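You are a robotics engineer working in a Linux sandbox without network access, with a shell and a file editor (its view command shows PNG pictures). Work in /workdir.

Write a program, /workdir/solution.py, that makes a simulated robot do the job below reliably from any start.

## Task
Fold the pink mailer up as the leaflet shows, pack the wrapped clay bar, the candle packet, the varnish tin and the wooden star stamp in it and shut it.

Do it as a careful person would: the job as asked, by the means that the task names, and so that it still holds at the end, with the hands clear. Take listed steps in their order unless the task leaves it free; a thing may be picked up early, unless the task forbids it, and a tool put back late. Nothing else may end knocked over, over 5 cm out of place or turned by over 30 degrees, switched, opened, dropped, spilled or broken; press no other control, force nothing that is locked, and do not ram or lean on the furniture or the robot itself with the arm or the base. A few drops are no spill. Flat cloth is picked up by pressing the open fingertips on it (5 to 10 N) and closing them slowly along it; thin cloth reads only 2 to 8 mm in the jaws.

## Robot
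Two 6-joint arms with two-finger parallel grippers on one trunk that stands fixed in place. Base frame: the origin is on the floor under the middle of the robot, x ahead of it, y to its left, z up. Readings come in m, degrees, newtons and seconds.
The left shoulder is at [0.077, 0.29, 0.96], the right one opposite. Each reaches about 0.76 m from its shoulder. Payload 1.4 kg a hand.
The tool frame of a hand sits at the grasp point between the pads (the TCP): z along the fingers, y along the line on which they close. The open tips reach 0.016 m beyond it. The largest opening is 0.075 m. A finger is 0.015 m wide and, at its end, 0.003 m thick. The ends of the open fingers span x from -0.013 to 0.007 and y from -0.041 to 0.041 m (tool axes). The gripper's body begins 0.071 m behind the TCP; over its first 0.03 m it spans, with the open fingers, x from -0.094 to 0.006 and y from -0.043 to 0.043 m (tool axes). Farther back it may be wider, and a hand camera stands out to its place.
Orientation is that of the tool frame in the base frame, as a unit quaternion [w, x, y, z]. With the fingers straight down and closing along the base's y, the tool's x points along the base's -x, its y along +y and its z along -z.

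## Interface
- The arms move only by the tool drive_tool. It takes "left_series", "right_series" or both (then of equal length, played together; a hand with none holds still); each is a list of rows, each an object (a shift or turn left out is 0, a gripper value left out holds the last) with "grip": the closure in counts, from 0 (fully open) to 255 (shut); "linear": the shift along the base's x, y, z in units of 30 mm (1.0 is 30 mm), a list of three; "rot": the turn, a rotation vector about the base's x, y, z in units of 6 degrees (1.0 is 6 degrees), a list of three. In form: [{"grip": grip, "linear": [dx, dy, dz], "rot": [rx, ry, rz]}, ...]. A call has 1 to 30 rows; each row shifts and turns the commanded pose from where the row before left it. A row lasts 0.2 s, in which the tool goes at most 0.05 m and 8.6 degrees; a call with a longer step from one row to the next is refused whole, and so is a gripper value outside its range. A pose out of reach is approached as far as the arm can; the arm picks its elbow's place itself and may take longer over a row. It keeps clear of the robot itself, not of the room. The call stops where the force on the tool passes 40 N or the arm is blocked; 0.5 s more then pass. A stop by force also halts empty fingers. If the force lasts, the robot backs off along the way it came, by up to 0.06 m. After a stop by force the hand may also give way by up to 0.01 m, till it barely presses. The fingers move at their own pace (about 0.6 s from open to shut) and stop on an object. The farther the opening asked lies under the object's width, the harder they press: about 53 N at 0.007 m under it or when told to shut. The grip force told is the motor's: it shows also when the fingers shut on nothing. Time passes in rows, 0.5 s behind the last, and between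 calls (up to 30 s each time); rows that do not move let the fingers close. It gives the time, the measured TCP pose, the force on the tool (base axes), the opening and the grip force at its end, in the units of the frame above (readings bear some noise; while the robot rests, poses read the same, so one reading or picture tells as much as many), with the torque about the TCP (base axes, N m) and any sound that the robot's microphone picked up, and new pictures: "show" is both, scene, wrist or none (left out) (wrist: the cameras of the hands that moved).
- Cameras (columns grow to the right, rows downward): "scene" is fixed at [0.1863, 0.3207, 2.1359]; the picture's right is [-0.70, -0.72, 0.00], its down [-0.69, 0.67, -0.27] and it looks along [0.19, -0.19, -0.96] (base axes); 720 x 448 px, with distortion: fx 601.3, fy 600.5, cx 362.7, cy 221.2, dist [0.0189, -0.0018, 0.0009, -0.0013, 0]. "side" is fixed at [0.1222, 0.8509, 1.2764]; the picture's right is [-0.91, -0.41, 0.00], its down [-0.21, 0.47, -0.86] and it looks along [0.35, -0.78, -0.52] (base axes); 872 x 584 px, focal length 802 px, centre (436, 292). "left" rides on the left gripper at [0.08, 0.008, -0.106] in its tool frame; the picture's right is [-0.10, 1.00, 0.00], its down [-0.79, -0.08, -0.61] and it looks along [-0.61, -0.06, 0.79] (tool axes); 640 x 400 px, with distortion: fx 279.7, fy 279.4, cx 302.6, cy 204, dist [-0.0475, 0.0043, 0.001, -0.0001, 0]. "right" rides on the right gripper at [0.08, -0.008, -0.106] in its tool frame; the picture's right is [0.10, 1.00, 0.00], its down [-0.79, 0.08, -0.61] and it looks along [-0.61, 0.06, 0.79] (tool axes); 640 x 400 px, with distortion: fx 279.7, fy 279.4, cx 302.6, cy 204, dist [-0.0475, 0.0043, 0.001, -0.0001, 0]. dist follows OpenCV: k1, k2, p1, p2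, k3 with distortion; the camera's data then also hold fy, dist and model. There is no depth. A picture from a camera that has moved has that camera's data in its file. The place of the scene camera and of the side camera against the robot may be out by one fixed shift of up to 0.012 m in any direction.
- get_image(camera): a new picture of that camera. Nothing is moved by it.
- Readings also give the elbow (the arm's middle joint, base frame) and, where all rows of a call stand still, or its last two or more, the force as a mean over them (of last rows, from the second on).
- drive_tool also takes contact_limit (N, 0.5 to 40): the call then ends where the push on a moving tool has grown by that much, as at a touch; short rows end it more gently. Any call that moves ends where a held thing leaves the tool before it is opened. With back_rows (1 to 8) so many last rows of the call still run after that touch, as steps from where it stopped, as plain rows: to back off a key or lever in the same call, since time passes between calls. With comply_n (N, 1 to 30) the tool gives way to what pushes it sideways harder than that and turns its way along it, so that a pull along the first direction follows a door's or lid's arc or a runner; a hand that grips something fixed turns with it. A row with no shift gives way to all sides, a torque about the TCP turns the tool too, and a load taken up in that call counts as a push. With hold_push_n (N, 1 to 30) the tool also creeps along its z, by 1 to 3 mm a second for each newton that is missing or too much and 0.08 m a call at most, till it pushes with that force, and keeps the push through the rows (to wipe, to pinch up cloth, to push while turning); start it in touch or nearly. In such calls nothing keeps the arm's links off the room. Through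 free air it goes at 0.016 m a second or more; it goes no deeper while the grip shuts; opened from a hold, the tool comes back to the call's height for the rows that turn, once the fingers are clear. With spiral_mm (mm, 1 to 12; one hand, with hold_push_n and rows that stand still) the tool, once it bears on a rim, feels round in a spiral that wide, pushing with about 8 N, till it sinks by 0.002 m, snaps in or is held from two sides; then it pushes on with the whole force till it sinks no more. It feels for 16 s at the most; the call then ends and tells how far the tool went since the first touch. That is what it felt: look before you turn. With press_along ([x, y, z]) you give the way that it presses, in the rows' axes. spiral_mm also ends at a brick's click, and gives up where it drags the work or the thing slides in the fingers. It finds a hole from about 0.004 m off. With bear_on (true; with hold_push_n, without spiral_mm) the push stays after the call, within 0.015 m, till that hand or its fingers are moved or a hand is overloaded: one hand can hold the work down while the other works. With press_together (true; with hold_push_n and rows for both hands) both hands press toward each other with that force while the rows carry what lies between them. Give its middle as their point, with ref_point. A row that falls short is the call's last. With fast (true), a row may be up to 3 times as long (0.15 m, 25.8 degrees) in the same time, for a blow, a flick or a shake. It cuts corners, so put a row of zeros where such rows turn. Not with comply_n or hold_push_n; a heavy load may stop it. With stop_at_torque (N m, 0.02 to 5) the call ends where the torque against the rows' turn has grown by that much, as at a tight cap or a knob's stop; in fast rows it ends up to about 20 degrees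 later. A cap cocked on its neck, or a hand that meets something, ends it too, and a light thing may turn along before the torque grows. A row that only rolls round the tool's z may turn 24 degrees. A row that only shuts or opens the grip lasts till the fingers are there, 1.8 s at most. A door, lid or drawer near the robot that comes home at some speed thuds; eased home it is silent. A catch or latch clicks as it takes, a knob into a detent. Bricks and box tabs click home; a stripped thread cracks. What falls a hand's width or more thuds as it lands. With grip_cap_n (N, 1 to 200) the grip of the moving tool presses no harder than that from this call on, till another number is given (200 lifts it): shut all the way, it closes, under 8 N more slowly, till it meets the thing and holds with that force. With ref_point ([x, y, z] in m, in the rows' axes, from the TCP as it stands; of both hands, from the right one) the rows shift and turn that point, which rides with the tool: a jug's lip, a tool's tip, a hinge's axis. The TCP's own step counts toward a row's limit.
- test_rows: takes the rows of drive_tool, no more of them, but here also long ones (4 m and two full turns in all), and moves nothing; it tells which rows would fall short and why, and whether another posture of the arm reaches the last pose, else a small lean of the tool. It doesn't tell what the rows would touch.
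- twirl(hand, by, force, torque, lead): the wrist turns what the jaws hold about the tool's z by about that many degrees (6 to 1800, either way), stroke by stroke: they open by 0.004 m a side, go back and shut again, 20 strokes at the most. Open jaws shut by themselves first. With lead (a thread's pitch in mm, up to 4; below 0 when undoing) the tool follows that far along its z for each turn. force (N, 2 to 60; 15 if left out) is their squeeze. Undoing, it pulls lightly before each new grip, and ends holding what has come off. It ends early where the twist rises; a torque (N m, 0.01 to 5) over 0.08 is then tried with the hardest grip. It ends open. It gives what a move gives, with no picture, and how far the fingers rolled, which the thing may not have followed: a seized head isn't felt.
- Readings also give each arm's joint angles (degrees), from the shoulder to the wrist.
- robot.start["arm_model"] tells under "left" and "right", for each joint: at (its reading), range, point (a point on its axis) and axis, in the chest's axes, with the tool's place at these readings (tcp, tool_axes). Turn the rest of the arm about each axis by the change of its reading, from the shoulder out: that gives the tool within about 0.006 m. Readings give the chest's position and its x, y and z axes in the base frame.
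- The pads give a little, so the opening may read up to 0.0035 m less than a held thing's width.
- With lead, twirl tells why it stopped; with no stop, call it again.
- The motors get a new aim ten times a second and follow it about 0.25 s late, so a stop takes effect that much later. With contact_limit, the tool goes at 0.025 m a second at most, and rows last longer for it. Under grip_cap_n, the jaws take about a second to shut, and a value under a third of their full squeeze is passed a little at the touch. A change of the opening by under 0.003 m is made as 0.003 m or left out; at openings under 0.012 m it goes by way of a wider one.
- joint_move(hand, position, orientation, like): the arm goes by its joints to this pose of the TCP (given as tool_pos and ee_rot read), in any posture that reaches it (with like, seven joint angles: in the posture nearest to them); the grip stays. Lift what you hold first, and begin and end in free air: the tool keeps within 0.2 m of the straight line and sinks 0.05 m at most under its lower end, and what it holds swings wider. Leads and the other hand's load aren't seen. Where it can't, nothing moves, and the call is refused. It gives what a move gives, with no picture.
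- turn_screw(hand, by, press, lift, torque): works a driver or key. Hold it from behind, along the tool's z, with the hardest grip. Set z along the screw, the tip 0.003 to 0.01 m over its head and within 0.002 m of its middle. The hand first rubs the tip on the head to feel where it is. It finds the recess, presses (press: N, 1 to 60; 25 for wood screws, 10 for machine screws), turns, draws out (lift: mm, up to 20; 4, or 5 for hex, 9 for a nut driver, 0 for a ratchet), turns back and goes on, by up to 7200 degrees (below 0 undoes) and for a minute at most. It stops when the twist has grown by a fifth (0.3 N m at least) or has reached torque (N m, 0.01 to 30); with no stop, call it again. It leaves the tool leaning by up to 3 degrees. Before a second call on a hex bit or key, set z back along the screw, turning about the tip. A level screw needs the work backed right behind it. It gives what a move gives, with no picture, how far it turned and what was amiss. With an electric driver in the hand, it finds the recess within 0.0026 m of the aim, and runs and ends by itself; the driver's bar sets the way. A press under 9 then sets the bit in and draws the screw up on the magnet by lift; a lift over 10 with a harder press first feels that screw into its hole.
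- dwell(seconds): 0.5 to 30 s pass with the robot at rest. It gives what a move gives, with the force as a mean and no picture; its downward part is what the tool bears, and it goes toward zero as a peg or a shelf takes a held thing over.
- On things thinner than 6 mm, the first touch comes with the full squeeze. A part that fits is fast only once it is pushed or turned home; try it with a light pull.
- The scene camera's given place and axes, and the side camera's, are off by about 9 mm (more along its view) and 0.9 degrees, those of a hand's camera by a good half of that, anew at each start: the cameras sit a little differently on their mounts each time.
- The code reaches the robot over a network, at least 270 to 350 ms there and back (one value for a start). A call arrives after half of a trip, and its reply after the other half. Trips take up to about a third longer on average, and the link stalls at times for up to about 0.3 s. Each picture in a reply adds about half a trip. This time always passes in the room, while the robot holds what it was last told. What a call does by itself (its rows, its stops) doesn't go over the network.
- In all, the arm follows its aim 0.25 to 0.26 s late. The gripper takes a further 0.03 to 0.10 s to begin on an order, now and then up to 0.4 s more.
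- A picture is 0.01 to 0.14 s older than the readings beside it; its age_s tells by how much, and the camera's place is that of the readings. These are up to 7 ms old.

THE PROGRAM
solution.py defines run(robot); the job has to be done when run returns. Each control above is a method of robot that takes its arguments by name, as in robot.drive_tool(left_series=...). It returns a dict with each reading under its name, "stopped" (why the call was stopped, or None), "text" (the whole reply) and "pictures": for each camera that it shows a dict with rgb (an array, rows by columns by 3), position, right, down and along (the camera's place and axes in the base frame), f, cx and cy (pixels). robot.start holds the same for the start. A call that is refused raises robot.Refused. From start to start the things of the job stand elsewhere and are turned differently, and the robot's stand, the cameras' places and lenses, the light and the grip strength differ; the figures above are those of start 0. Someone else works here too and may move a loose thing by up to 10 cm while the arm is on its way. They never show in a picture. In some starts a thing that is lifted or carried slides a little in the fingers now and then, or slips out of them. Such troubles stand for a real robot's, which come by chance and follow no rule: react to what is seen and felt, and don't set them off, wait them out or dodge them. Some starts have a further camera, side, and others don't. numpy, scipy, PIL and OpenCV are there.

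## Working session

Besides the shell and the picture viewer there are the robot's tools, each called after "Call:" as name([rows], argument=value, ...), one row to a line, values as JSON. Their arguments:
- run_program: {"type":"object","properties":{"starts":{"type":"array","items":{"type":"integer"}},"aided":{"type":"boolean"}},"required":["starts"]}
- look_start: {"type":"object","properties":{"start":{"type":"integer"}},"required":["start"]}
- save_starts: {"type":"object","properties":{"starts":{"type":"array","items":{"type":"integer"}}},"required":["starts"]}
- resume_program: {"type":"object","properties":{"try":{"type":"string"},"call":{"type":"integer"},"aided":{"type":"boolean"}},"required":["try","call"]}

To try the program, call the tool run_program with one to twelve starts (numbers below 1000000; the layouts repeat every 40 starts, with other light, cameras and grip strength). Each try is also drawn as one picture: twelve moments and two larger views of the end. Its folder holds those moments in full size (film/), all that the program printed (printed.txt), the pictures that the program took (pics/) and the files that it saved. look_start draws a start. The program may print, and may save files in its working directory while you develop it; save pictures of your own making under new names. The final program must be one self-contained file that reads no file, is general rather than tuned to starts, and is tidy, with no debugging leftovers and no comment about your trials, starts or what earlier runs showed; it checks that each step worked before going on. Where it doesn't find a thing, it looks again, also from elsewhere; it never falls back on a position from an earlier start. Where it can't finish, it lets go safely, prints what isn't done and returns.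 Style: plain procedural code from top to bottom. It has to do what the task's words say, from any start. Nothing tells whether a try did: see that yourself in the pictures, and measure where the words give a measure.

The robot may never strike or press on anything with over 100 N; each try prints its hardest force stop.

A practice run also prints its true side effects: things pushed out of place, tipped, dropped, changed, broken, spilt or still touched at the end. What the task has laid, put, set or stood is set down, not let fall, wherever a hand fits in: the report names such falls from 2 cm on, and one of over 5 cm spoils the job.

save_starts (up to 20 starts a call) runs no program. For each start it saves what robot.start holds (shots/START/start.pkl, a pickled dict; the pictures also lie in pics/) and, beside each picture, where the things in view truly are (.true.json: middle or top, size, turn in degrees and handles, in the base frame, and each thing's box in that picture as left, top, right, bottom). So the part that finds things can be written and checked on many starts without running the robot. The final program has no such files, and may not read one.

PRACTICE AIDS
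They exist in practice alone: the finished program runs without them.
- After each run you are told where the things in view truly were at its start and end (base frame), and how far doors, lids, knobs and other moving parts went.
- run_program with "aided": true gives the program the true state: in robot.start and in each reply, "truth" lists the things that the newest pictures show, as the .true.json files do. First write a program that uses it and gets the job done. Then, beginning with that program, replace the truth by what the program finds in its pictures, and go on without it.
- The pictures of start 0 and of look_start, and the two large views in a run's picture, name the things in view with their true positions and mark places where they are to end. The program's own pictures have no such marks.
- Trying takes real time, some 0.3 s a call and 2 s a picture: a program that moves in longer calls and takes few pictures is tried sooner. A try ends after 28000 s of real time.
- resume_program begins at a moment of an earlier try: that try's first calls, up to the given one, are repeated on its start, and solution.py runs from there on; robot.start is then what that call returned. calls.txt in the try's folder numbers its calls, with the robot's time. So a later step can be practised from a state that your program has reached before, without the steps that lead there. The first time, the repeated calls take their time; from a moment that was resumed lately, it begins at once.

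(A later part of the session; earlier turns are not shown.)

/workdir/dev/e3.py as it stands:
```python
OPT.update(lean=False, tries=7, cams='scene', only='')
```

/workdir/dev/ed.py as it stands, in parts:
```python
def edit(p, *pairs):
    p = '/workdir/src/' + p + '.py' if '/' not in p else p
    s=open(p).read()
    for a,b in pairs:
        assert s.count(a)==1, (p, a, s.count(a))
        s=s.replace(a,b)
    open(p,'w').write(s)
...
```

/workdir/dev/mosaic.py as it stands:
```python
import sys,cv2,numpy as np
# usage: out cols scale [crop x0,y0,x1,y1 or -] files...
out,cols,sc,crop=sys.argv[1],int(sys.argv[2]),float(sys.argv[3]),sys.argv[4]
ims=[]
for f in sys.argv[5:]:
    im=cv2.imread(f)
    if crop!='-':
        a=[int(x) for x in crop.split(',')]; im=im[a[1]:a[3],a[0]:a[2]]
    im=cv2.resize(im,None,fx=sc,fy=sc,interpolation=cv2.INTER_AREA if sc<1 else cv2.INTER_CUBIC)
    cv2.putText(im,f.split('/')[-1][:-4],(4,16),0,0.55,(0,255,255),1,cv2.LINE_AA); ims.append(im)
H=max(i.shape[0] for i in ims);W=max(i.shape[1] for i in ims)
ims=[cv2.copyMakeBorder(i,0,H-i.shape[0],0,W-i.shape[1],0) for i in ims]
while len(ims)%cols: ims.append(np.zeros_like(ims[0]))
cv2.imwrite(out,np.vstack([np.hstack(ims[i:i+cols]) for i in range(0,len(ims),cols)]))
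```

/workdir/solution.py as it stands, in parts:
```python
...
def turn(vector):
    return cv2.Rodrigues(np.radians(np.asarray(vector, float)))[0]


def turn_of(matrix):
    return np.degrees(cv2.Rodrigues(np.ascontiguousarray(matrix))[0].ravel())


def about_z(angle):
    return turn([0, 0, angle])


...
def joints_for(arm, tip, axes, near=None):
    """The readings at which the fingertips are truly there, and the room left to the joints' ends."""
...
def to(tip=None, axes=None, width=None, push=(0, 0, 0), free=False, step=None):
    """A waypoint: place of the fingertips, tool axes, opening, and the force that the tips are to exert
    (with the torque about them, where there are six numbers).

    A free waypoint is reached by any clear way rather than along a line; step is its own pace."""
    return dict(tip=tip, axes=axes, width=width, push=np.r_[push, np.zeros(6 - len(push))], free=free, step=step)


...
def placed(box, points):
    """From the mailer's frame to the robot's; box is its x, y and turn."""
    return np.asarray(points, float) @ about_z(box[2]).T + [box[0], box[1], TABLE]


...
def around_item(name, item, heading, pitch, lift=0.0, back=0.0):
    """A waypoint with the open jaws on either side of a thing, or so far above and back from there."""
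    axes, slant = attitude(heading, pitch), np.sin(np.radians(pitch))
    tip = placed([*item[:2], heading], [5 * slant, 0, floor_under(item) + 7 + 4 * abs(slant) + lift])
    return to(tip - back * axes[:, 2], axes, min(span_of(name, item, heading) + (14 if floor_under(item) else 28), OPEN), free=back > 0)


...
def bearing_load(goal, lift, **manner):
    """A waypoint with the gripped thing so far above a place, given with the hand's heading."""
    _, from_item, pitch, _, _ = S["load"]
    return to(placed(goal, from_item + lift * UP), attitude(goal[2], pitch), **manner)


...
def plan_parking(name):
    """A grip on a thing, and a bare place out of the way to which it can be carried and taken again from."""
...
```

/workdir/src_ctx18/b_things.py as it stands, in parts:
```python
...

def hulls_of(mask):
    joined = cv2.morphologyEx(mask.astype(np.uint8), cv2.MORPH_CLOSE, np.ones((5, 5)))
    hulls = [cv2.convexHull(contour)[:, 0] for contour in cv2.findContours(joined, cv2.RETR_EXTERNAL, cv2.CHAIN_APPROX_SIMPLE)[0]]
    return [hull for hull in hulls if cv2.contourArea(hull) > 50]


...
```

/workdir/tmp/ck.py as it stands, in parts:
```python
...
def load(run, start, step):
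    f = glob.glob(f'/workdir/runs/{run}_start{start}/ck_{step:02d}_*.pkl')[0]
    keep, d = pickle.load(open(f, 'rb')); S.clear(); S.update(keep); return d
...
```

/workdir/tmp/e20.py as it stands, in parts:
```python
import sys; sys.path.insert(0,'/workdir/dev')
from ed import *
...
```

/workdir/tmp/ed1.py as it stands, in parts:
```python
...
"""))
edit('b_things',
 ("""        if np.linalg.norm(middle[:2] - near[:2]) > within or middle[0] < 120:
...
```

View /workdir/tmp/a.png

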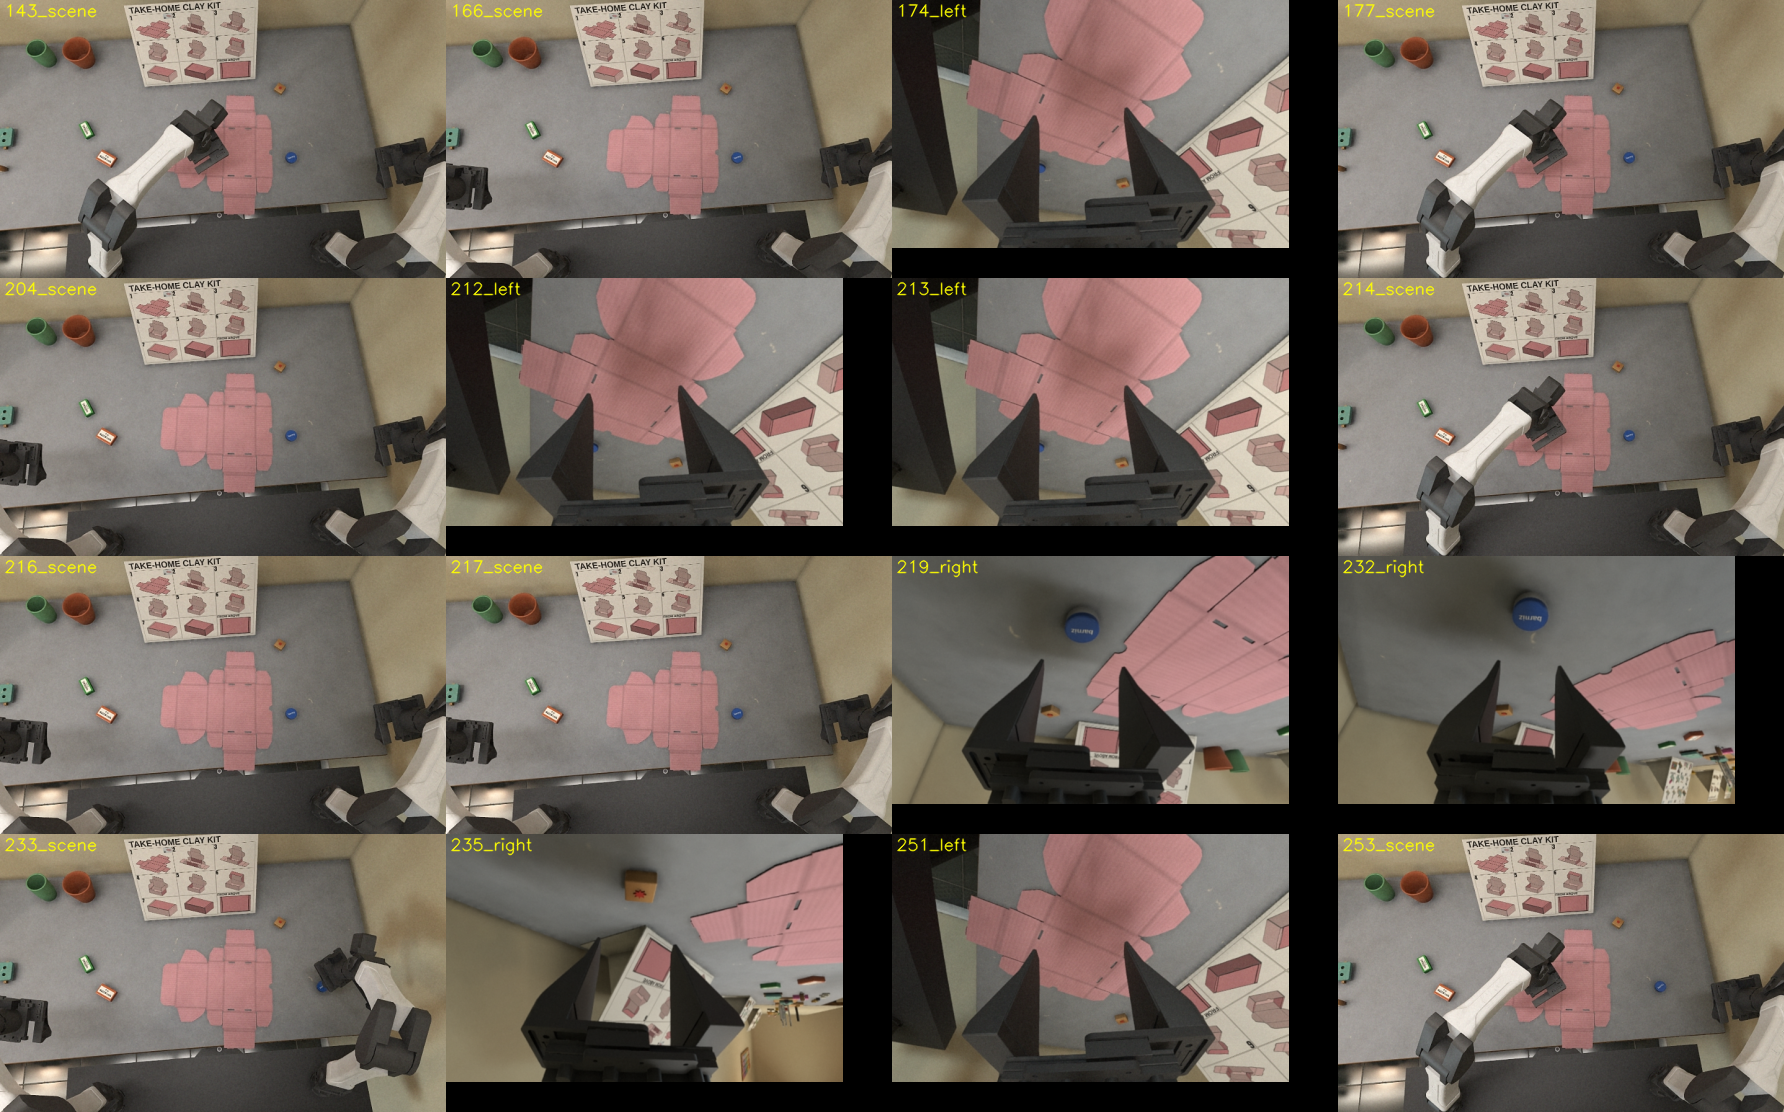

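```bash
cd /workdir && P=runs/106_start369/pics; ls $P/*.png | sed -n 128,165p | xargs -n1 basename | tr '\n' ' '; echo; sed -n 225,312p runs/106_start369/calls.txt | awk '{printf "%s %s %s%s; ",$1,$2,substr($4,1,3),($5?" "$5" "$6" "$7" "$8:"")}'; echo; grep -n "out of reach" -B12 -A6 solution.py | sed -n 1,110p; sed -n '/^def travel/,/^def view_of/p' solution.py; grep -n "S.update\|^S = " -A3 solution.py; grep -h Setback -A1 runs/104_start289/out.txt runs/104_start329/out.txt
```

```text
259_right.png 260_right.png 278_left.png 279_left.png 280_scene.png 282_scene.png 284_right.png 285_right.png 286_right.png 287_right.png 306_left.png 307_left.png 308_scene.png 310_scene.png 312_right.png 313_right.png 324_right.png 328_right.png 329_right.png 330_scene.png 335_right.png 336_right.png 337_scene.png 340_scene.png 342_left.png 343_left.png 345_left.png 346_left.png 348_left.png 349_left.png 350_left.png 351_left.png 353_left.png 354_left.png 357_left.png 358_left.png 360_left.png 361_left.png 
225 383.4 get; 226 387.4 dri; 227 387.8 get; 228 391.4 dri; 229 392.5 dri; 230 393.7 dri; 231 394.8 dri; 232 396.1 dri; 233 398.4 dri; 234 399.6 dri; 235 401.3 dri; 236 402.6 dri; 237 403.6 dri; 238 405.5 dri; 239 409.0 dri; 240 410.3 dri; 241 411.4 dri; 242 412.6 dri; 243 416.3 dri; 244 417.5 dri; 245 418.7 dri; 246 419.7 joi; 247 420.7 joi; 248 424.2 dri; 249 425.2 dri; 250 426.4 dri; 251 426.9 get; 252 431.0 dri; 253 431.3 get; 254 434.9 dri; 255 436.0 dri; 256 437.3 dri; 257 438.6 dri; 258 439.8 dri; 259 442.0 dri; 260 444.6 dri; 261 445.8 dri; 262 446.9 dri; 263 448.1 dri; 264 451.1 dri; 265 452.4 dri; 266 453.6 dri; 267 455.4 dri; 268 459.0 dri; 269 460.2 dri; 270 461.2 dri; 271 462.4 dri; 272 465.7 dri; 273 466.8 joi; 274 467.8 joi; 275 471.3 dri; 276 472.3 dri; 277 473.5 dri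; 278 474.0 get; 279 478.1 dri; 280 478.4 get; 281 482.2 dri; 282 483.2 dri; 283 484.4 dri; 284 486.7 dri; 285 488.8 dri; 286 490.0 dri; 287 492.4 dri; 288 496.3 dri; 289 499.2 dri; 290 500.4 dri; 291 502.0 dri; 292 504.5 dri; 293 504.8 get; 294 506.2 dri; 295 508.9 dri; 296 511.6 dri; 297 512.6 dri; 298 513.8 dri; 299 514.3 get; 300 518.2 dri; 301 520.0 dri; 302 525.9 dri; 303 527.9 dri; 304 529.0 dri; 305 530.1 dri; 306 530.6 get; 307 534.0 dri; 308 536.7 dri; 309 537.0 get; 310 542.1 dri; 311 543.2 dri; 312 544.4 dri; 
216-def plan_leg(arm, start, goal, count):
217-    """The rows of one leg: joint angles, force and opening for each."""
218-    q, push, width = start
219-    tip, axes = true_pose(arm, q)
220-    end_tip = tip if goal["tip"] is None else np.asarray(goal["tip"], float)
221-    end_axes = axes if goal["axes"] is None else goal["axes"]
222-    width = width if goal["width"] is None else goal["width"]
223-    swing = turn_of(end_axes @ axes.T)
224-    rows = []
225-    for k in np.arange(1, count + 1) / count:
226-        q, room = joints_for(arm, tip + (end_tip - tip) * k, turn(swing * k) @ axes, q)
227-        if room < 0:
228:            raise Setback("a pose that the job needs is out of reach")
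229-        rows.append((q, push + (goal["push"] - push) * k, width))
230-    return rows
231-
232-
233-def leg_length(arm, start, goal, step, swing):
234-    poses = [true_pose(arm, start[0])] + [true_pose(arm, row[0]) for row in plan_leg(arm, start, goal, 3)]
--
306-            for hand in HANDS:
307-                S[hand]["sent"] = chain(S[hand], read_joints(hand))[:2]
308-            S["adrift"] = True
309-            jolts -= "left the tool" not in reply["text"]
310-            rest = {hand: way[min(done + 1, count):] for hand, way in ways.items()}
311-            lagging = next((hand for hand in ways if hand + " hand): the arm was blocked" in reply["text"]), None)
312-            if lagging and done == count and jolts > -3 and np.linalg.norm(astray(lagging)) < 40:
313-                rest[lagging] = [part_way(S[lagging]["sent"], ways[lagging][-1], 0.5)]
314-            elif jolts < 0 or not re.search("left the tool|passed its limit", reply["text"]):
315-                cut_short(reply["stopped"])
316-            send(idle, min(jolts, 0))
317-            return send(rest, jolts, **options)
318:        for hand, short in re.findall(r"(left|right) hand out of reach.*?short by ([\d.]+) m", reply["text"]):
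319-            before, after = (pose[:2] for pose in ways[hand][done - 1:done + 1])
320-            S[hand]["sent"] = part_way(after, before, min(1, 1000 * float(short) / (np.linalg.norm(after[0] - before[0]) + 1e-6)))
321:        if "out of reach" in reply["text"]:
322:            cut_short("out of reach")
323-
324-
325-def cut_short(why):
326-    """Give up a move; what follows goes on from where the arms are."""
327-    for hand in HANDS:
328-        q = read_joints(hand)
def travel(hand, way):
    """Take a hand to a waypoint through free air."""
    arm = S[hand]
    goal, room = joints_for(arm, way["tip"], way["axes"])
    width = arm["width"] if way["width"] is None else way["width"]
    vias, fault = find_route(hand, goal, max(width, arm["width"])) if room >= 0 else ([], np.inf)
    insist(fault <= 40, "there is no clear way for the " + hand + " arm")
    rows = joint_steps(arm, [arm["q"], *vias, goal], 45, 8) + [goal]
    send({hand: [aim_for(arm, q, np.zeros(6), width) for q in rows]})


def is_free(hand, way, around, margin=8.0):
    """Whether the arm reaches a waypoint with room to spare, and without touching anything there."""
    q, room = joints_for(S[hand], way["tip"], way["axes"])
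    return room > 5 and (clearances(S[hand], q, way["width"], around) > [margin, 15, -4, 6]).all()


def back_off():
    """Set down what is carried, let go of the card, and take both hands out of it."""
    near = [hand for hand in HANDS if clearances(S[hand], S[hand]["q"], S[hand]["width"], surroundings(hand))[[0, 2]].min() < 40
            or S[hand]["width"] < 5 and opening(hand) > 0.9]
    for hand in HANDS:
        with suppress(Setback):
            if hand not in near:
                stand_aside(hand)
    for hand in near:
        with suppress(Setback):
            if S["load"] and opening(hand) > 20 and S[hand]["width"] == 0:
                drive(hand, to(np.r_[tip_meant(hand)[0][:2], TABLE + S["load"][1][2] + CARD]), step=6, rest=2)
            drive(hand, to(), rest=1)
        with suppress(Setback):
            S[hand]["width"] = np.clip(opening(hand) + 12, 36, OPEN)
            send({hand: [S[hand]["sent"] + (S[hand]["width"],)] * 4}, grip_cap_n=200)
    S.update(holder=None, load=None)
    for (back, up), hand in product(((45, 0), (25, 25), (0, 30), (45, 0)), near[:]):
        with suppress(Setback):
            if hand in near:
                tip, axes = tip_meant(hand)
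                clear = -back * axes[:, 2] + up * UP
                drive(hand, [to(tip + 1.6 * clear), to(tip + 2 * clear + 30 * UP)], step=12)
                near.remove(hand)


# ---------------------------------------------------------------- cameras

def view_of(name, picture):
20:S = {}
21-
22-
23-class Setback(Exception):
--
102:    S.update(robot=robot, reply=robot.start, box=None, folds={}, items={}, fixtures=np.zeros((1, 3)),
103-             scene=None, load=None, sightings=[], fingertips={}, heard=[], holder=None, draw=0.0, landings=0, adrift=False)
104-    chest = np.array(robot.start["chest position"]) * 1000
105-    for hand in HANDS:
--
430:PANELS.update({f"{side} {name}": (parent.format(side), crease, (-SIDE[side], 0),
431-                                  (np.array(outline) * [-SIDE[side], 1])[::-SIDE[side]])
432-               for side in HANDS for name, (parent, crease, outline) in SIDE_PANELS.items()})
433-
--
487:SPECKLES.update({name: speckle(item_outline(name)) + 16 * UP for name in ITEMS})
488-
489-
490-# ---------------------------------------------------------------- getting about without touching anything
--
614:    S.update(holder=None, load=None)
615-    for (back, up), hand in product(((45, 0), (25, 25), (0, 30), (45, 0)), near[:]):
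616-        with suppress(Setback):
617-            if hand in near:
Setback: the jaws have missed the star stamp
   at clear_away:2217>park:1384>pick_up:1324
--
Setback: a pose that the job needs is out of reach
   at clear_away:2217>park:1385>carry:1338><genexpr>:255>leg_length:234>plan_leg:228
```

```bash
cd /workdir && P=runs/106_start369/pics; python3 dev/mosaic.py tmp/a.png 4 0.62 - $(ls $P/*.png | awk -F/ '{n=$NF+0; if (n>=237 && n<=330) print}' | awk 'NR==1||/scene/||/right/' | head -16)
```

```text
(no output)
```

View /workdir/tmp/a.png

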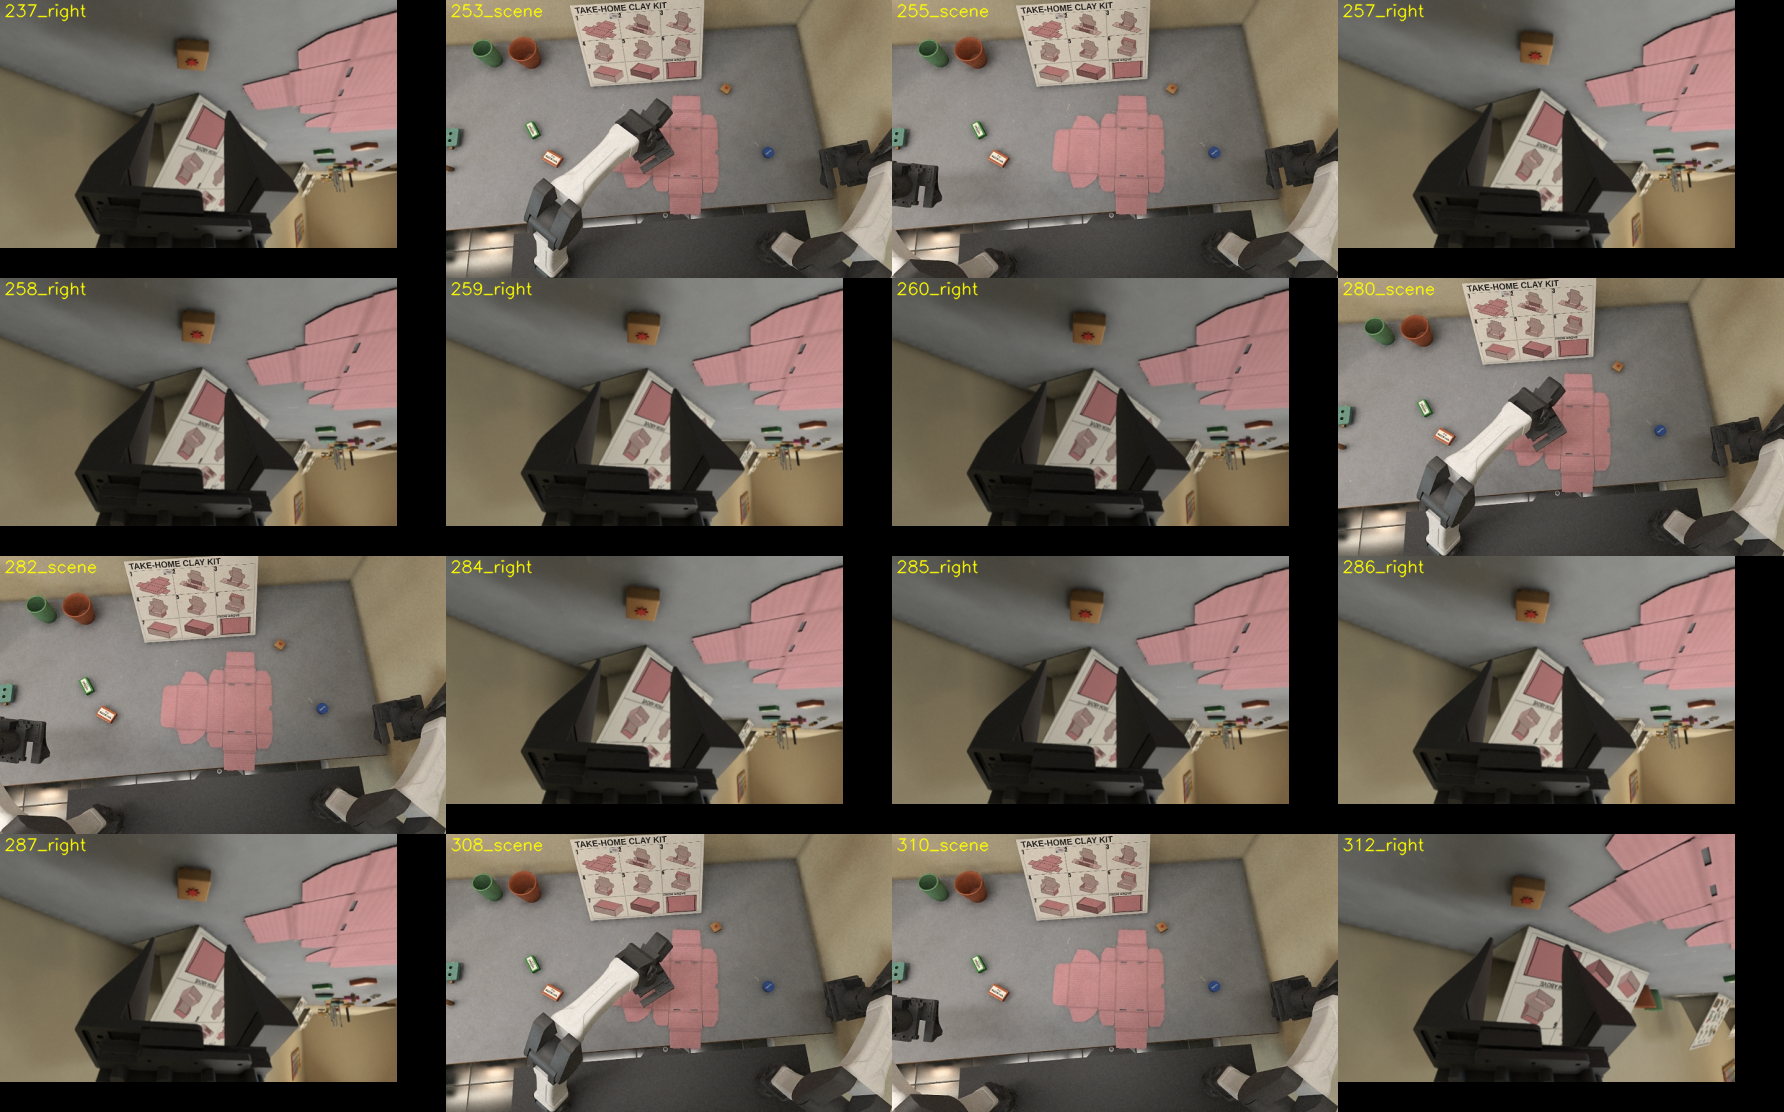

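```bash
cd /workdir; ls runs/104_start329 | head -40 | tr '\n' ' '; echo; grep -n "pickle" -B3 -A8 dev/e3.py dev/hooks*.py 2>/dev/null | sed -n 1,70p; sed -n '/^def solve/,/^def tip_now/p;/^def leg_length/,/^def aim_for/p' solution.py; grep -n "Setback" -B8 runs/104_start329/out.txt | cut -c1-200 | head -30
```

```text
calls.txt ck_01_124.5.pkl ck_02_154.5.pkl ck_03_162.9.pkl ck_04_190.0.pkl ck_05_265.5.pkl ck_06_402.5.pkl ck_07_485.8.pkl ck_08_569.7.pkl ck_09_605.0.pkl ck_10_667.5.pkl ck_11_701.1.pkl ck_12_814.0.pkl ck_13_895.4.pkl ck_14_946.0.pkl ck_15_989.8.pkl ck_16_1033.6.pkl ck_17_1077.6.pkl ck_18_1081.2.pkl ck_19_1210.5.pkl film film.png out.txt pics printed.txt solution.py v_001_item.pkl v_002_item.pkl v_003_item.pkl v_004_item.pkl v_005_item.pkl v_006_inspect.pkl v_007_item.pkl v_008_item.pkl v_009_inspect.pkl v_010_inspect.pkl v_011_inspect.pkl v_012_inspect.pkl v_013_inspect.pkl v_014_inspect.pkl 
dev/hooks.py-1-
dev/hooks.py-2-
dev/hooks.py-3-# ======================= DEV
dev/hooks.py:4:import sys, os, pickle, time, glob, traceback
dev/hooks.py-5-np.set_printoptions(precision=1, suppress=True, linewidth=220)
dev/hooks.py-6-SHORT={'left wall top':'LT','left inner wall':'LI','left outer wall':'LO','left front ear':'LFE','left back ear':'LBE','front wall':'F','back wall':'B','left lid wing':'LW','right front ear':'RFE','lid':'LID','tuck flap':'TK','right lid wing':'RW','right back ear':'RBE','right outer wall':'RO','right wall top':'RT','right inner wall':'RI'}
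dev/hooks.py-7-FOLD={'front wall':'front','back wall':'back','lid':'lid','tuck flap':'tuck'}
dev/hooks.py-8-for s_ in HANDS: FOLD.update({f'{s_} front ear':f'{s_} front ear',f'{s_} back ear':f'{s_} back ear',f'{s_} outer wall':f'{s_} wall',f'{s_} wall top':f'{s_} top',f'{s_} inner wall':f'{s_} inner',f'{s_} lid wing':f'{s_} wing'})
dev/hooks.py-9-ABBR={v: SHORT[k] for k, v in FOLD.items()}
dev/hooks.py-10-TRUE_NAME={'clay bar':'wrapped clay bar','candle packet':'candle packet','varnish tin':'varnish tin','star stamp':'wooden star stamp'}
dev/hooks.py-11-D = dict(n=0, T={}, seen=[], step=0, k=0)
dev/hooks.py-12-OPT = dict(lean=False, stop=99, pics=True, tries=None, cams='scene', only='')
--
dev/hooks.py-32-    return keep
dev/hooks.py-33-def checkpoint(name):
dev/hooks.py-34-    call('dwell', seconds=0.5)
dev/hooks.py:35:    pickle.dump((state(), D), open(f'ck_{name}_{S["reply"]["clock"]:.1f}.pkl', 'wb'))
dev/hooks.py-36-    print(f'== {name} call {D["n"]} clock {S["reply"]["clock"]:.0f} cpu {time.process_time():.0f}')
dev/hooks.py-37-def restore(robot):
dev/hooks.py-38-    start = os.getcwd().split('_')[-1]
dev/hooks.py-39-    f = sorted(glob.glob(f'/workdir/runs/*_{start}/ck_*_{robot.start["clock"]:.1f}.pkl'))[-1]
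dev/hooks.py:40:    keep, d = pickle.load(open(f, 'rb'))
dev/hooks.py-41-    S.clear(); S.update(keep); D.update(d); S.update(robot=robot, reply=robot.start)
dev/hooks.py-42-    print('restored', f)
dev/hooks.py-43-def gauged(t):
dev/hooks.py-44-    p = np.array([t['centre'][0]*1000, t['centre'][1]*1000, t['yaw']])
dev/hooks.py-45-    if 'gauge' not in D: return p
dev/hooks.py-46-    b0, t0 = D['gauge']; da = wrap(b0[2] - t0[2])
dev/hooks.py-47-    return np.r_[b0[:2] + about_z(da)[:2, :2] @ (p[:2] - t0[:2]), wrap(p[2] + da)]
dev/hooks.py-48-def tbox():
--
dev/hooks.py-73-    print(o, '|', angles() if pic else '')
dev/hooks.py-74-def dump(kind, **what):
dev/hooks.py-75-    D['k'] += 1
dev/hooks.py:76:    pickle.dump(what, open(f'v_{D["k"]:03d}_{kind}.pkl', 'wb'))
dev/hooks.py-77-    return D['k']
dev/hooks.py-78-_find_item = find_item
dev/hooks.py-79-def find_item(view, name, near, within, floor=0.0, upright=True):
dev/hooks.py-80-    D_last['item'] = (view, name, np.array(near), within, floor)
dev/hooks.py-81-    return _find_item(view, name, near, within, floor, upright)
dev/hooks.py-82-D_last = {}
dev/hooks.py-83-def note(kind, *a):
dev/hooks.py-84-    aided = 'pink mailer' in D['T']
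--
dev/hooks_old.py-1-
dev/hooks_old.py-2-
dev/hooks_old.py-3-# ======================= DEV
dev/hooks_old.py:4:import sys, os, pickle, time
dev/hooks_old.py-5-np.set_printoptions(precision=1, suppress=True, linewidth=220)
dev/hooks_old.py-6-SHORT={'left wall top':'LT','left inner wall':'LI','left outer wall':'LO','left front ear':'LFE','left back ear':'LBE','front wall':'F','back wall':'B','left lid wing':'LW','right front ear':'RFE','lid':'LID','tuck flap':'TK','right lid wing':'RW','right back ear':'RBE','right outer wall':'RO','right wall top':'RT','right inner wall':'RI'}
dev/hooks_old.py-7-D = dict(n=0, T={}, seen=[], quiet=True)
dev/hooks_old.py-8-_call = call
dev/hooks_old.py-9-def call(name, **arguments):
dev/hooks_old.py-10-    reply = _call(name, **arguments)
dev/hooks_old.py-11-    D['n'] += 1
dev/hooks_old.py-12-    if reply.get('pictures') and reply.get('truth'):
--
dev/hooks_old.py-21-    for t in robot.start.get('truth') or []: D['T'][t['name']] = t
dev/hooks_old.py-22-def checkpoint(name):
dev/hooks_old.py-23-    keep = {k: ({a: b for a, b in v.items() if a not in ('views',)} if k in HANDS else v) for k, v in S.items() if k not in ('robot', 'reply', 'views')}
dev/hooks_old.py:24:    pickle.dump((keep, D), open(f'ck_{name}.pkl', 'wb'))
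dev/hooks_old.py-25-    print(f'== checkpoint {name} call {D["n"]} clock {S["reply"]["clock"]:.0f}')
dev/hooks_old.py-26-def restore(robot, run, name):
dev/hooks_old.py-27-    sys.stdout = open('out.txt', 'w', buffering=1)
dev/hooks_old.py:28:    keep, d = pickle.load(open(f'/workdir/runs/{run}/ck_{name}.pkl', 'rb'))
dev/hooks_old.py-29-    S.clear(); S.update(keep); D.update(d); S.update(robot=robot, reply=robot.start)
dev/hooks_old.py-30-    for h in HANDS: S[h]['push'] = np.r_[S[h]['push'], np.zeros(6)][:6]
dev/hooks_old.py-31-    for k, v in dict(folds={}, items={}, fixtures=np.zeros((1, 3))).items(): S.setdefault(k, v)
dev/hooks_old.py-32-    if 'clock' not in robot.start: call('dwell', seconds=0.5)
dev/hooks_old.py-33-def tbox():
def solve(arm, place, axes, q):
    """Joint angles near q that put the model's TCP there, and by how much they miss."""
    q = np.array(q, float)
    for _ in range(40):
        p, a, points, lines = chain(arm, q)
        miss = np.r_[place - p, np.radians(turn_of(axes @ a.T)) * 200]
        if np.linalg.norm(miss) < 0.01:
            break
        jacobian = np.vstack([np.cross(lines, p - points).T, lines.T * 200])
        step = jacobian.T @ np.linalg.solve(jacobian @ jacobian.T + 4 * np.eye(6), miss)
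        q += np.degrees(step * min(1, 0.3 / np.abs(step).max()))
    return q, np.linalg.norm(miss)


def sag(arm, q):
    _, axes, p, lines = chain(arm, q)
    centres = np.array([(p[1] + p[2]) / 2, (p[2] + p[3]) / 2, (p[3] + p[4]) / 2, p[4], p[5] + 20 * axes[:, 2]])
    torque = np.zeros(6)
    for j in range(1, 5):
        lever = LINK_MASS[j - 1:] @ (centres[j - 1:] - p[j]) / 1000
        torque[j] = 9.81 * (lever[0] * lines[j, 1] - lever[1] * lines[j, 0])
    return SAG * torque


BASE_PIVOT = np.array([430.0, 0.0, TABLE])


def true_pose(arm, q, cal=None):
    """Where the fingertips truly are at these readings, and the tool's axes."""
    cal = arm["cal"] if cal is None else cal
    place, axes = chain(arm, q + cal[:6] + sag(arm, q))[:2]
    base = turn(cal[6:9])
    return base @ (place + axes @ TIP - BASE_PIVOT) + BASE_PIVOT + cal[9:12], base @ axes


def camera_pose(arm, q, cal=None):
    cal = arm["cal"] if cal is None else cal
    tip, axes = true_pose(arm, q, cal)
    return tip + axes @ (arm["mount"][0] + cal[15:18] - TIP), axes @ turn(cal[12:15]) @ arm["mount"][1]


def joints_for(arm, tip, axes, near=None):
    """The readings at which the fingertips are truly there, and the room left to the joints' ends."""
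    cal = arm["cal"]
    base = turn(cal[6:9])
    axes = base.T @ axes
    place = base.T @ (tip - BASE_PIVOT - cal[9:12]) + BASE_PIVOT - axes @ TIP
    if near is None:
        wrist = place - axes @ [44.0, 0.0, 166.0] - arm["point"][0]
        near = np.array([bearing(wrist), 45.0, 95.0, 30.0, 90.0, wrap(bearing(wrist) - bearing(-axes[:, 0]))])
        near[[0, 5]] *= arm["axis"][0, 2]
    q, miss = solve(arm, place, axes, near)
    q = q - cal[:6] - sag(arm, q - cal[:6])
    room = np.minimum(q - arm["limits"][:, 0], arm["limits"][:, 1] - q)
    room[2] -= 4
    return q, room.min() if miss < 0.1 else -90.0


def tip_now(hand):
def leg_length(arm, start, goal, step, swing):
    poses = [true_pose(arm, start[0])] + [true_pose(arm, row[0]) for row in plan_leg(arm, start, goal, 3)]
    far = max(np.linalg.norm(b[0] - a[0]) for a, b in zip(poses, poses[1:])) * 3
    wide = max(np.linalg.norm(turn_of(b[1] @ a[1].T)) for a, b in zip(poses, poses[1:])) * 3
    firm = np.linalg.norm((goal["push"] - start[1])[:3]) / 4
    return int(np.ceil(max(far / (goal["step"] or step), wide / swing, firm, 1) - 1e-6))


def move(left=None, right=None, step=30.0, swing=7.0, rest=0, **options):
    """Take one or both hands through their waypoints together; step and swing are the pace of a row."""
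    ways = {hand: way if isinstance(way, list) else [way]
            for hand, way in zip(HANDS, (left, right)) if way is not None}
    for hand in list(ways):
        if ways[hand][0]["free"]:
            travel(hand, ways[hand][0])
            ways[hand] = ways[hand][1:]
    ways = {hand: way for hand, way in ways.items() if way}
    if not ways:
        return
    plans = {hand: [(S[hand]["q"], S[hand]["push"], S[hand]["width"])] for hand in ways}
    for leg in range(max(map(len, ways.values()))):
        goals = {hand: way[leg] if leg < len(way) else to(push=way[-1]["push"]) for hand, way in ways.items()}
        count = max(leg_length(S[hand], plans[hand][-1], goals[hand], step, swing) for hand in ways)
        for hand in ways:
            plans[hand] += plan_leg(S[hand], plans[hand][-1], goals[hand], count)
    aims = {hand: [aim_for(S[hand], *row) for row in plan[1:] + plan[-1:] * rest] for hand, plan in plans.items()}
    send(aims, 1, **options)


def aim_for(arm, q, push, width):
19-[102] carried |r [   0 -290   30] e[-1  1 -2] F[ 0  0 -4] w38.2 | 
20-[103] set |r [  -1 -290    8] e[-2  1  3] F[ 1  0 -9] w38.2 | 
21-[107] item v4 varnish tin right [ 393.7 -378.7  -29.1] err[ 5.  -1.5  0. ]
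22-== 04 call 108 clock 190 cpu 13
23-## 4 clear_away star stamp
24-[112] item v5 star stamp right [ 655.5 -258.6  -39.6] err[ 8.1 -2.8 -1.2]
25-[114] down |r [ 259 -151    3] e[-4  1 -6] F[ 1 -1 -3] w62.2 | 
26-[116] grip |r [ 261 -151    9] e[-1  1  0] F[-1  0 -1] w33.6 | 
27:Setback: a pose that the job needs is out of reach
```

```bash
cd /workdir && export OMP_NUM_THREADS=1 OPENBLAS_NUM_THREADS=1; cat > tmp/carry.py <<'E'
import sys,pickle,glob,numpy as np,importlib.util
sp=importlib.util.spec_from_file_location('sol',sys.argv[1]);m=importlib.util.module_from_spec(sp);sp.loader.exec_module(m)
np.set_printoptions(precision=1,suppress=True,linewidth=200)
S=m.S
keep,d=pickle.load(open(glob.glob('runs/104_start329/ck_04*')[0],'rb'))
S.update(keep)
name='star stamp'
print(S['items'], S['right']['limits'].T)
base=S['items'][name].copy()
for dx,dy,da in [(0,0,0),(8,-3,0),(8,-3,5),(8,-3,-5),(12,0,8),(12,0,-8),(-5,0,0)]:
    S['items'][name]=base.copy()
    hand,heading,pitch,goal=m.plan_parking(name)
    item=base+[dx,dy,da]
    arm=S[hand]
    way=m.around_item(name,item,heading+da,pitch)
    q,room=m.joints_for(arm,way['tip'],way['axes'])
    from_item=(way['tip']-m.placed(item,[0,0,0]))@m.about_z(heading+da)
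    S['load']=(name,from_item*[1,0,1],pitch,0,30)
    out=[]
    tip,axes=way['tip'],way['axes']
    print(hand,round(heading),pitch,goal,'grip',q,round(room,1))
    for w in [m.to(tip+m.CARRY*m.UP,axes),m.bearing_load(goal,m.CARRY),m.bearing_load(goal,26)]:
        sw=m.turn_of(w['axes']@axes.T); r=[]
        for k in np.arange(1,7)/6:
            q,room=m.joints_for(arm,tip+(w['tip']-tip)*k,m.turn(sw*k)@axes,q); r.append(room)
        print('    ',np.array(r),q)
        tip,axes=w['tip'],w['axes']
E
timeout 200 python3 tmp/carry.py solution.py; grep -n "^CARRY" solution.py
```

```text
{'clay bar': array([410.9, 381.2,  58.5]), 'candle packet': array([522.1, 458. ,  28.1]), 'varnish tin': array([ 393.7, -378.7,  -29.1]), 'star stamp': array([ 647.6, -257.1,  -41.8])} [[-148.  -88.    2.  -88.    2. -118.]
 [ 173.  118.  175.   88.  178.  118.]]
right 48 35 [ 510.  -360.    37.4] grip [ -1.6  73.3  42.   46.   64.6 -43.8] 36.0
     [35.7 35.3 34.8 34.3 33.7 33. ] [ -1.6  70.9  39.   51.4  64.6 -43.9]
     [45.4 51.3 55.9 59.5 62.  61.7] [-14.8  38.5 101.4  23.   63.7 -46.3]
     [61.7 61.7 61.7 61.7 61.7 61.7] [-14.8  39.6 101.8  21.6  63.7 -46.3]
right 48 35 [ 510.  -360.    37.4] grip [ -1.9  77.6  33.3  50.5  64.5 -44.1] 27.3
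     [26.9 26.3 25.7 24.9 24.  22.9] [ -1.9  75.9  28.9  56.6  64.4 -44.2]
     [43.2 50.  55.  59.  62.  61.7] [-14.8  38.5 101.4  23.   63.7 -46.3]
     [61.7 61.7 61.7 61.7 61.7 61.7] [-14.8  39.6 101.8  21.6  63.7 -46.3]
right 48 35 [ 510.  -360.    37.4] grip [ -2.3  85.2  17.5  61.2  62.3 -49.7] 11.5
     [  7.4 -90.  -90.  -90.  -90.  -90. ] [ -2.3  90.6  -1.2  74.4  62.3 -49.7]
     [-27.4 -43.2 -54.9 -64.6 -73.  -80.3] [-14.8 123.9 -74.3 113.4  63.7 -46.3]
     [-80.4 -80.4 -80.5 -80.6 -80.6 -80.7] [-14.8 125.3 -74.7 112.4  63.7 -46.3]
right 48 35 [ 510.  -360.    37.4] grip [ -1.5  74.1  40.7  44.5  66.8 -38.8] 34.7
     [34.3 33.9 33.5 32.9 32.3 31.6] [ -1.5  71.7  37.6  49.9  66.8 -38.8]
     [47.  52.7 56.9 60.3 62.4 61.7] [-14.8  38.5 101.4  23.   63.7 -46.3]
     [61.7 61.7 61.7 61.7 61.7 61.7] [-14.8  39.6 101.8  21.6  63.7 -46.3]
right 48 35 [ 510.  -360.    37.4] grip [ -2.1  81.1  25.9  58.3  61.2 -52.7] -90.0
     [-90. -90. -90. -90. -90. -90.] [ -2.2  78.4  23.8  63.1  61.2 -52.7]
     [34.9 44.6 51.4 56.8 61.2 61.7] [-14.8  38.5 101.4  23.   63.7 -46.3]
     [61.7 61.7 61.7 61.7 61.7 61.7] [-14.8  39.6 101.8  21.6  63.7 -46.3]
right 48 35 [ 510.  -360.    37.4] grip [ -0.9  74.3  40.5  43.1  68.5 -35.3] 34.5
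     [34.2 33.8 33.3 32.8 32.2 31.5] [ -1.   71.9  37.5  48.5  68.5 -35.4]
     [48.2 53.7 57.8 60.9 62.6 61.7] [-14.8  38.5 101.4  23.   63.7 -46.3]
     [61.7 61.7 61.7 61.7 61.7 61.7] [-14.8  39.6 101.8  21.6  63.7 -46.3]
right 48 35 [ 510.  -360.    37.4] grip [ -1.6  71.3  46.2  43.9  64.6 -43.8] 40.2
     [39.9 39.6 39.2 38.7 38.2 37.6] [ -1.6  68.6  43.6  49.2  64.6 -43.9]
     [46.6 52.  56.3 59.8 62.  61.7] [-14.8  38.5 101.4  23.   63.7 -46.3]
     [61.7 61.7 61.7 61.7 61.7 61.7] [-14.8  39.6 101.8  21.6  63.7 -46.3]
1213:CARRY = 34.0        # just high enough to pass over the others
```

```bash
cd /workdir && export OMP_NUM_THREADS=1 OPENBLAS_NUM_THREADS=1; rm -rf src_106; cp -r src src_106; grep -n "look_for\|stand_aside(hand)" src/c_things.py src/f_run.py; python3 - <<'E'
import sys
sys.path.insert(0,'/workdir/dev')
from ed import *
edit('b_things',
('''    return [hull for hull in hulls if cv2.contourArea(hull) > 50]''',
 '''    return [hull for hull in hulls if cv2.contourArea(hull) > 50 and hull.min() > 0 and (hull.max(0) < np.array(mask.shape[::-1]) - 1).all()]'''),
('''def hulls_of(mask):
''','''def hulls_of(mask):
    """The outlines of the patches that the picture's edge does not cut off."""
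'''))
E
grep -n "hulls_of" src/*.py; grep -n "best = min" -B2 -A2 src/b_things.py; sed -n '/^def grips/,/^def bearing_load/p' src/c_things.py | grep -n "rep(\|note(" ; sed -n '/^def plan_packing/,/^def put_in/p' src/c_things.py; sed -n '/^def lock_side/,/^# ---/p' solution.py | tail -22
```

```text
src/c_things.py:28:def look_for(name, views=None):
src/c_things.py:95:            stand_aside(hand)
src/c_things.py:96:            look_for(name)
src/c_things.py:178:    look_for(name, [look(hand)])
src/f_run.py:16:        stand_aside(hand)
src/f_run.py:18:        look_for(name, views)
src/f_run.py:28:    look_for(name)
src/f_run.py:48:    look_for(name)
src/f_run.py:56:        stand_aside(hand)
src/f_run.py:57:        look_for(name)
src/f_run.py:116:            stand_aside(hand)
src/b_things.py:73:def hulls_of(mask):
src/b_things.py:87:    patches = [(hull, coloured) for coloured in (strength > 0.12, strength > 0.24) for hull in hulls_of(coloured)]
111-        misfit = np.sqrt(np.mean(errors(x) ** 2)) / (0.7 + 1.0 / pixel)
112-        if misfit < (1 if upright else 5):
113:            best = min(best, (misfit + np.linalg.norm(x[:2] - near[:2]) / 500, x[:3]), key=lambda found: found[0])
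114-    return best[1]
26:        item = note('item', name, hand, item)
42:    rep('down', hand)
47:    rep('grip', hand)
def plan_packing(name):
    grip = next(grips(name, S["items"][name], True), None)
    insist(grip, "the " + name + " cannot be gripped as it lies")
    return *grip, np.r_[placed(S["box"], [*PACKED[name][:2], 0])[:2], S["box"][2] + 90]


def put_in(name):
    work_with(hand)
    S["folds"].update({part: fold(part) for part in parts})
    if rolled:
        straddle_side(hand)
    else:
        roll_over(hand)
    if not squeeze_home(hand):
        squeeze_home(hand)
    S["folds"].update(locked)
    seat_side(hand)
    stand_aside(hand)
    tip = tip_meant(holder)[0]
    drive(holder, to(tip), rest=1)
    drive(holder, to(width=30), rest=2)
    drive(holder, to(tip + 145 * UP))
    stand_aside(holder)
    inspect(hand, *parts)
    insist(min(map(fold, parts)) > 60, "the " + side + " wall has sprung open")
    S["folds"].update(locked)


# ---------------------------------------------------------------- the lid
```

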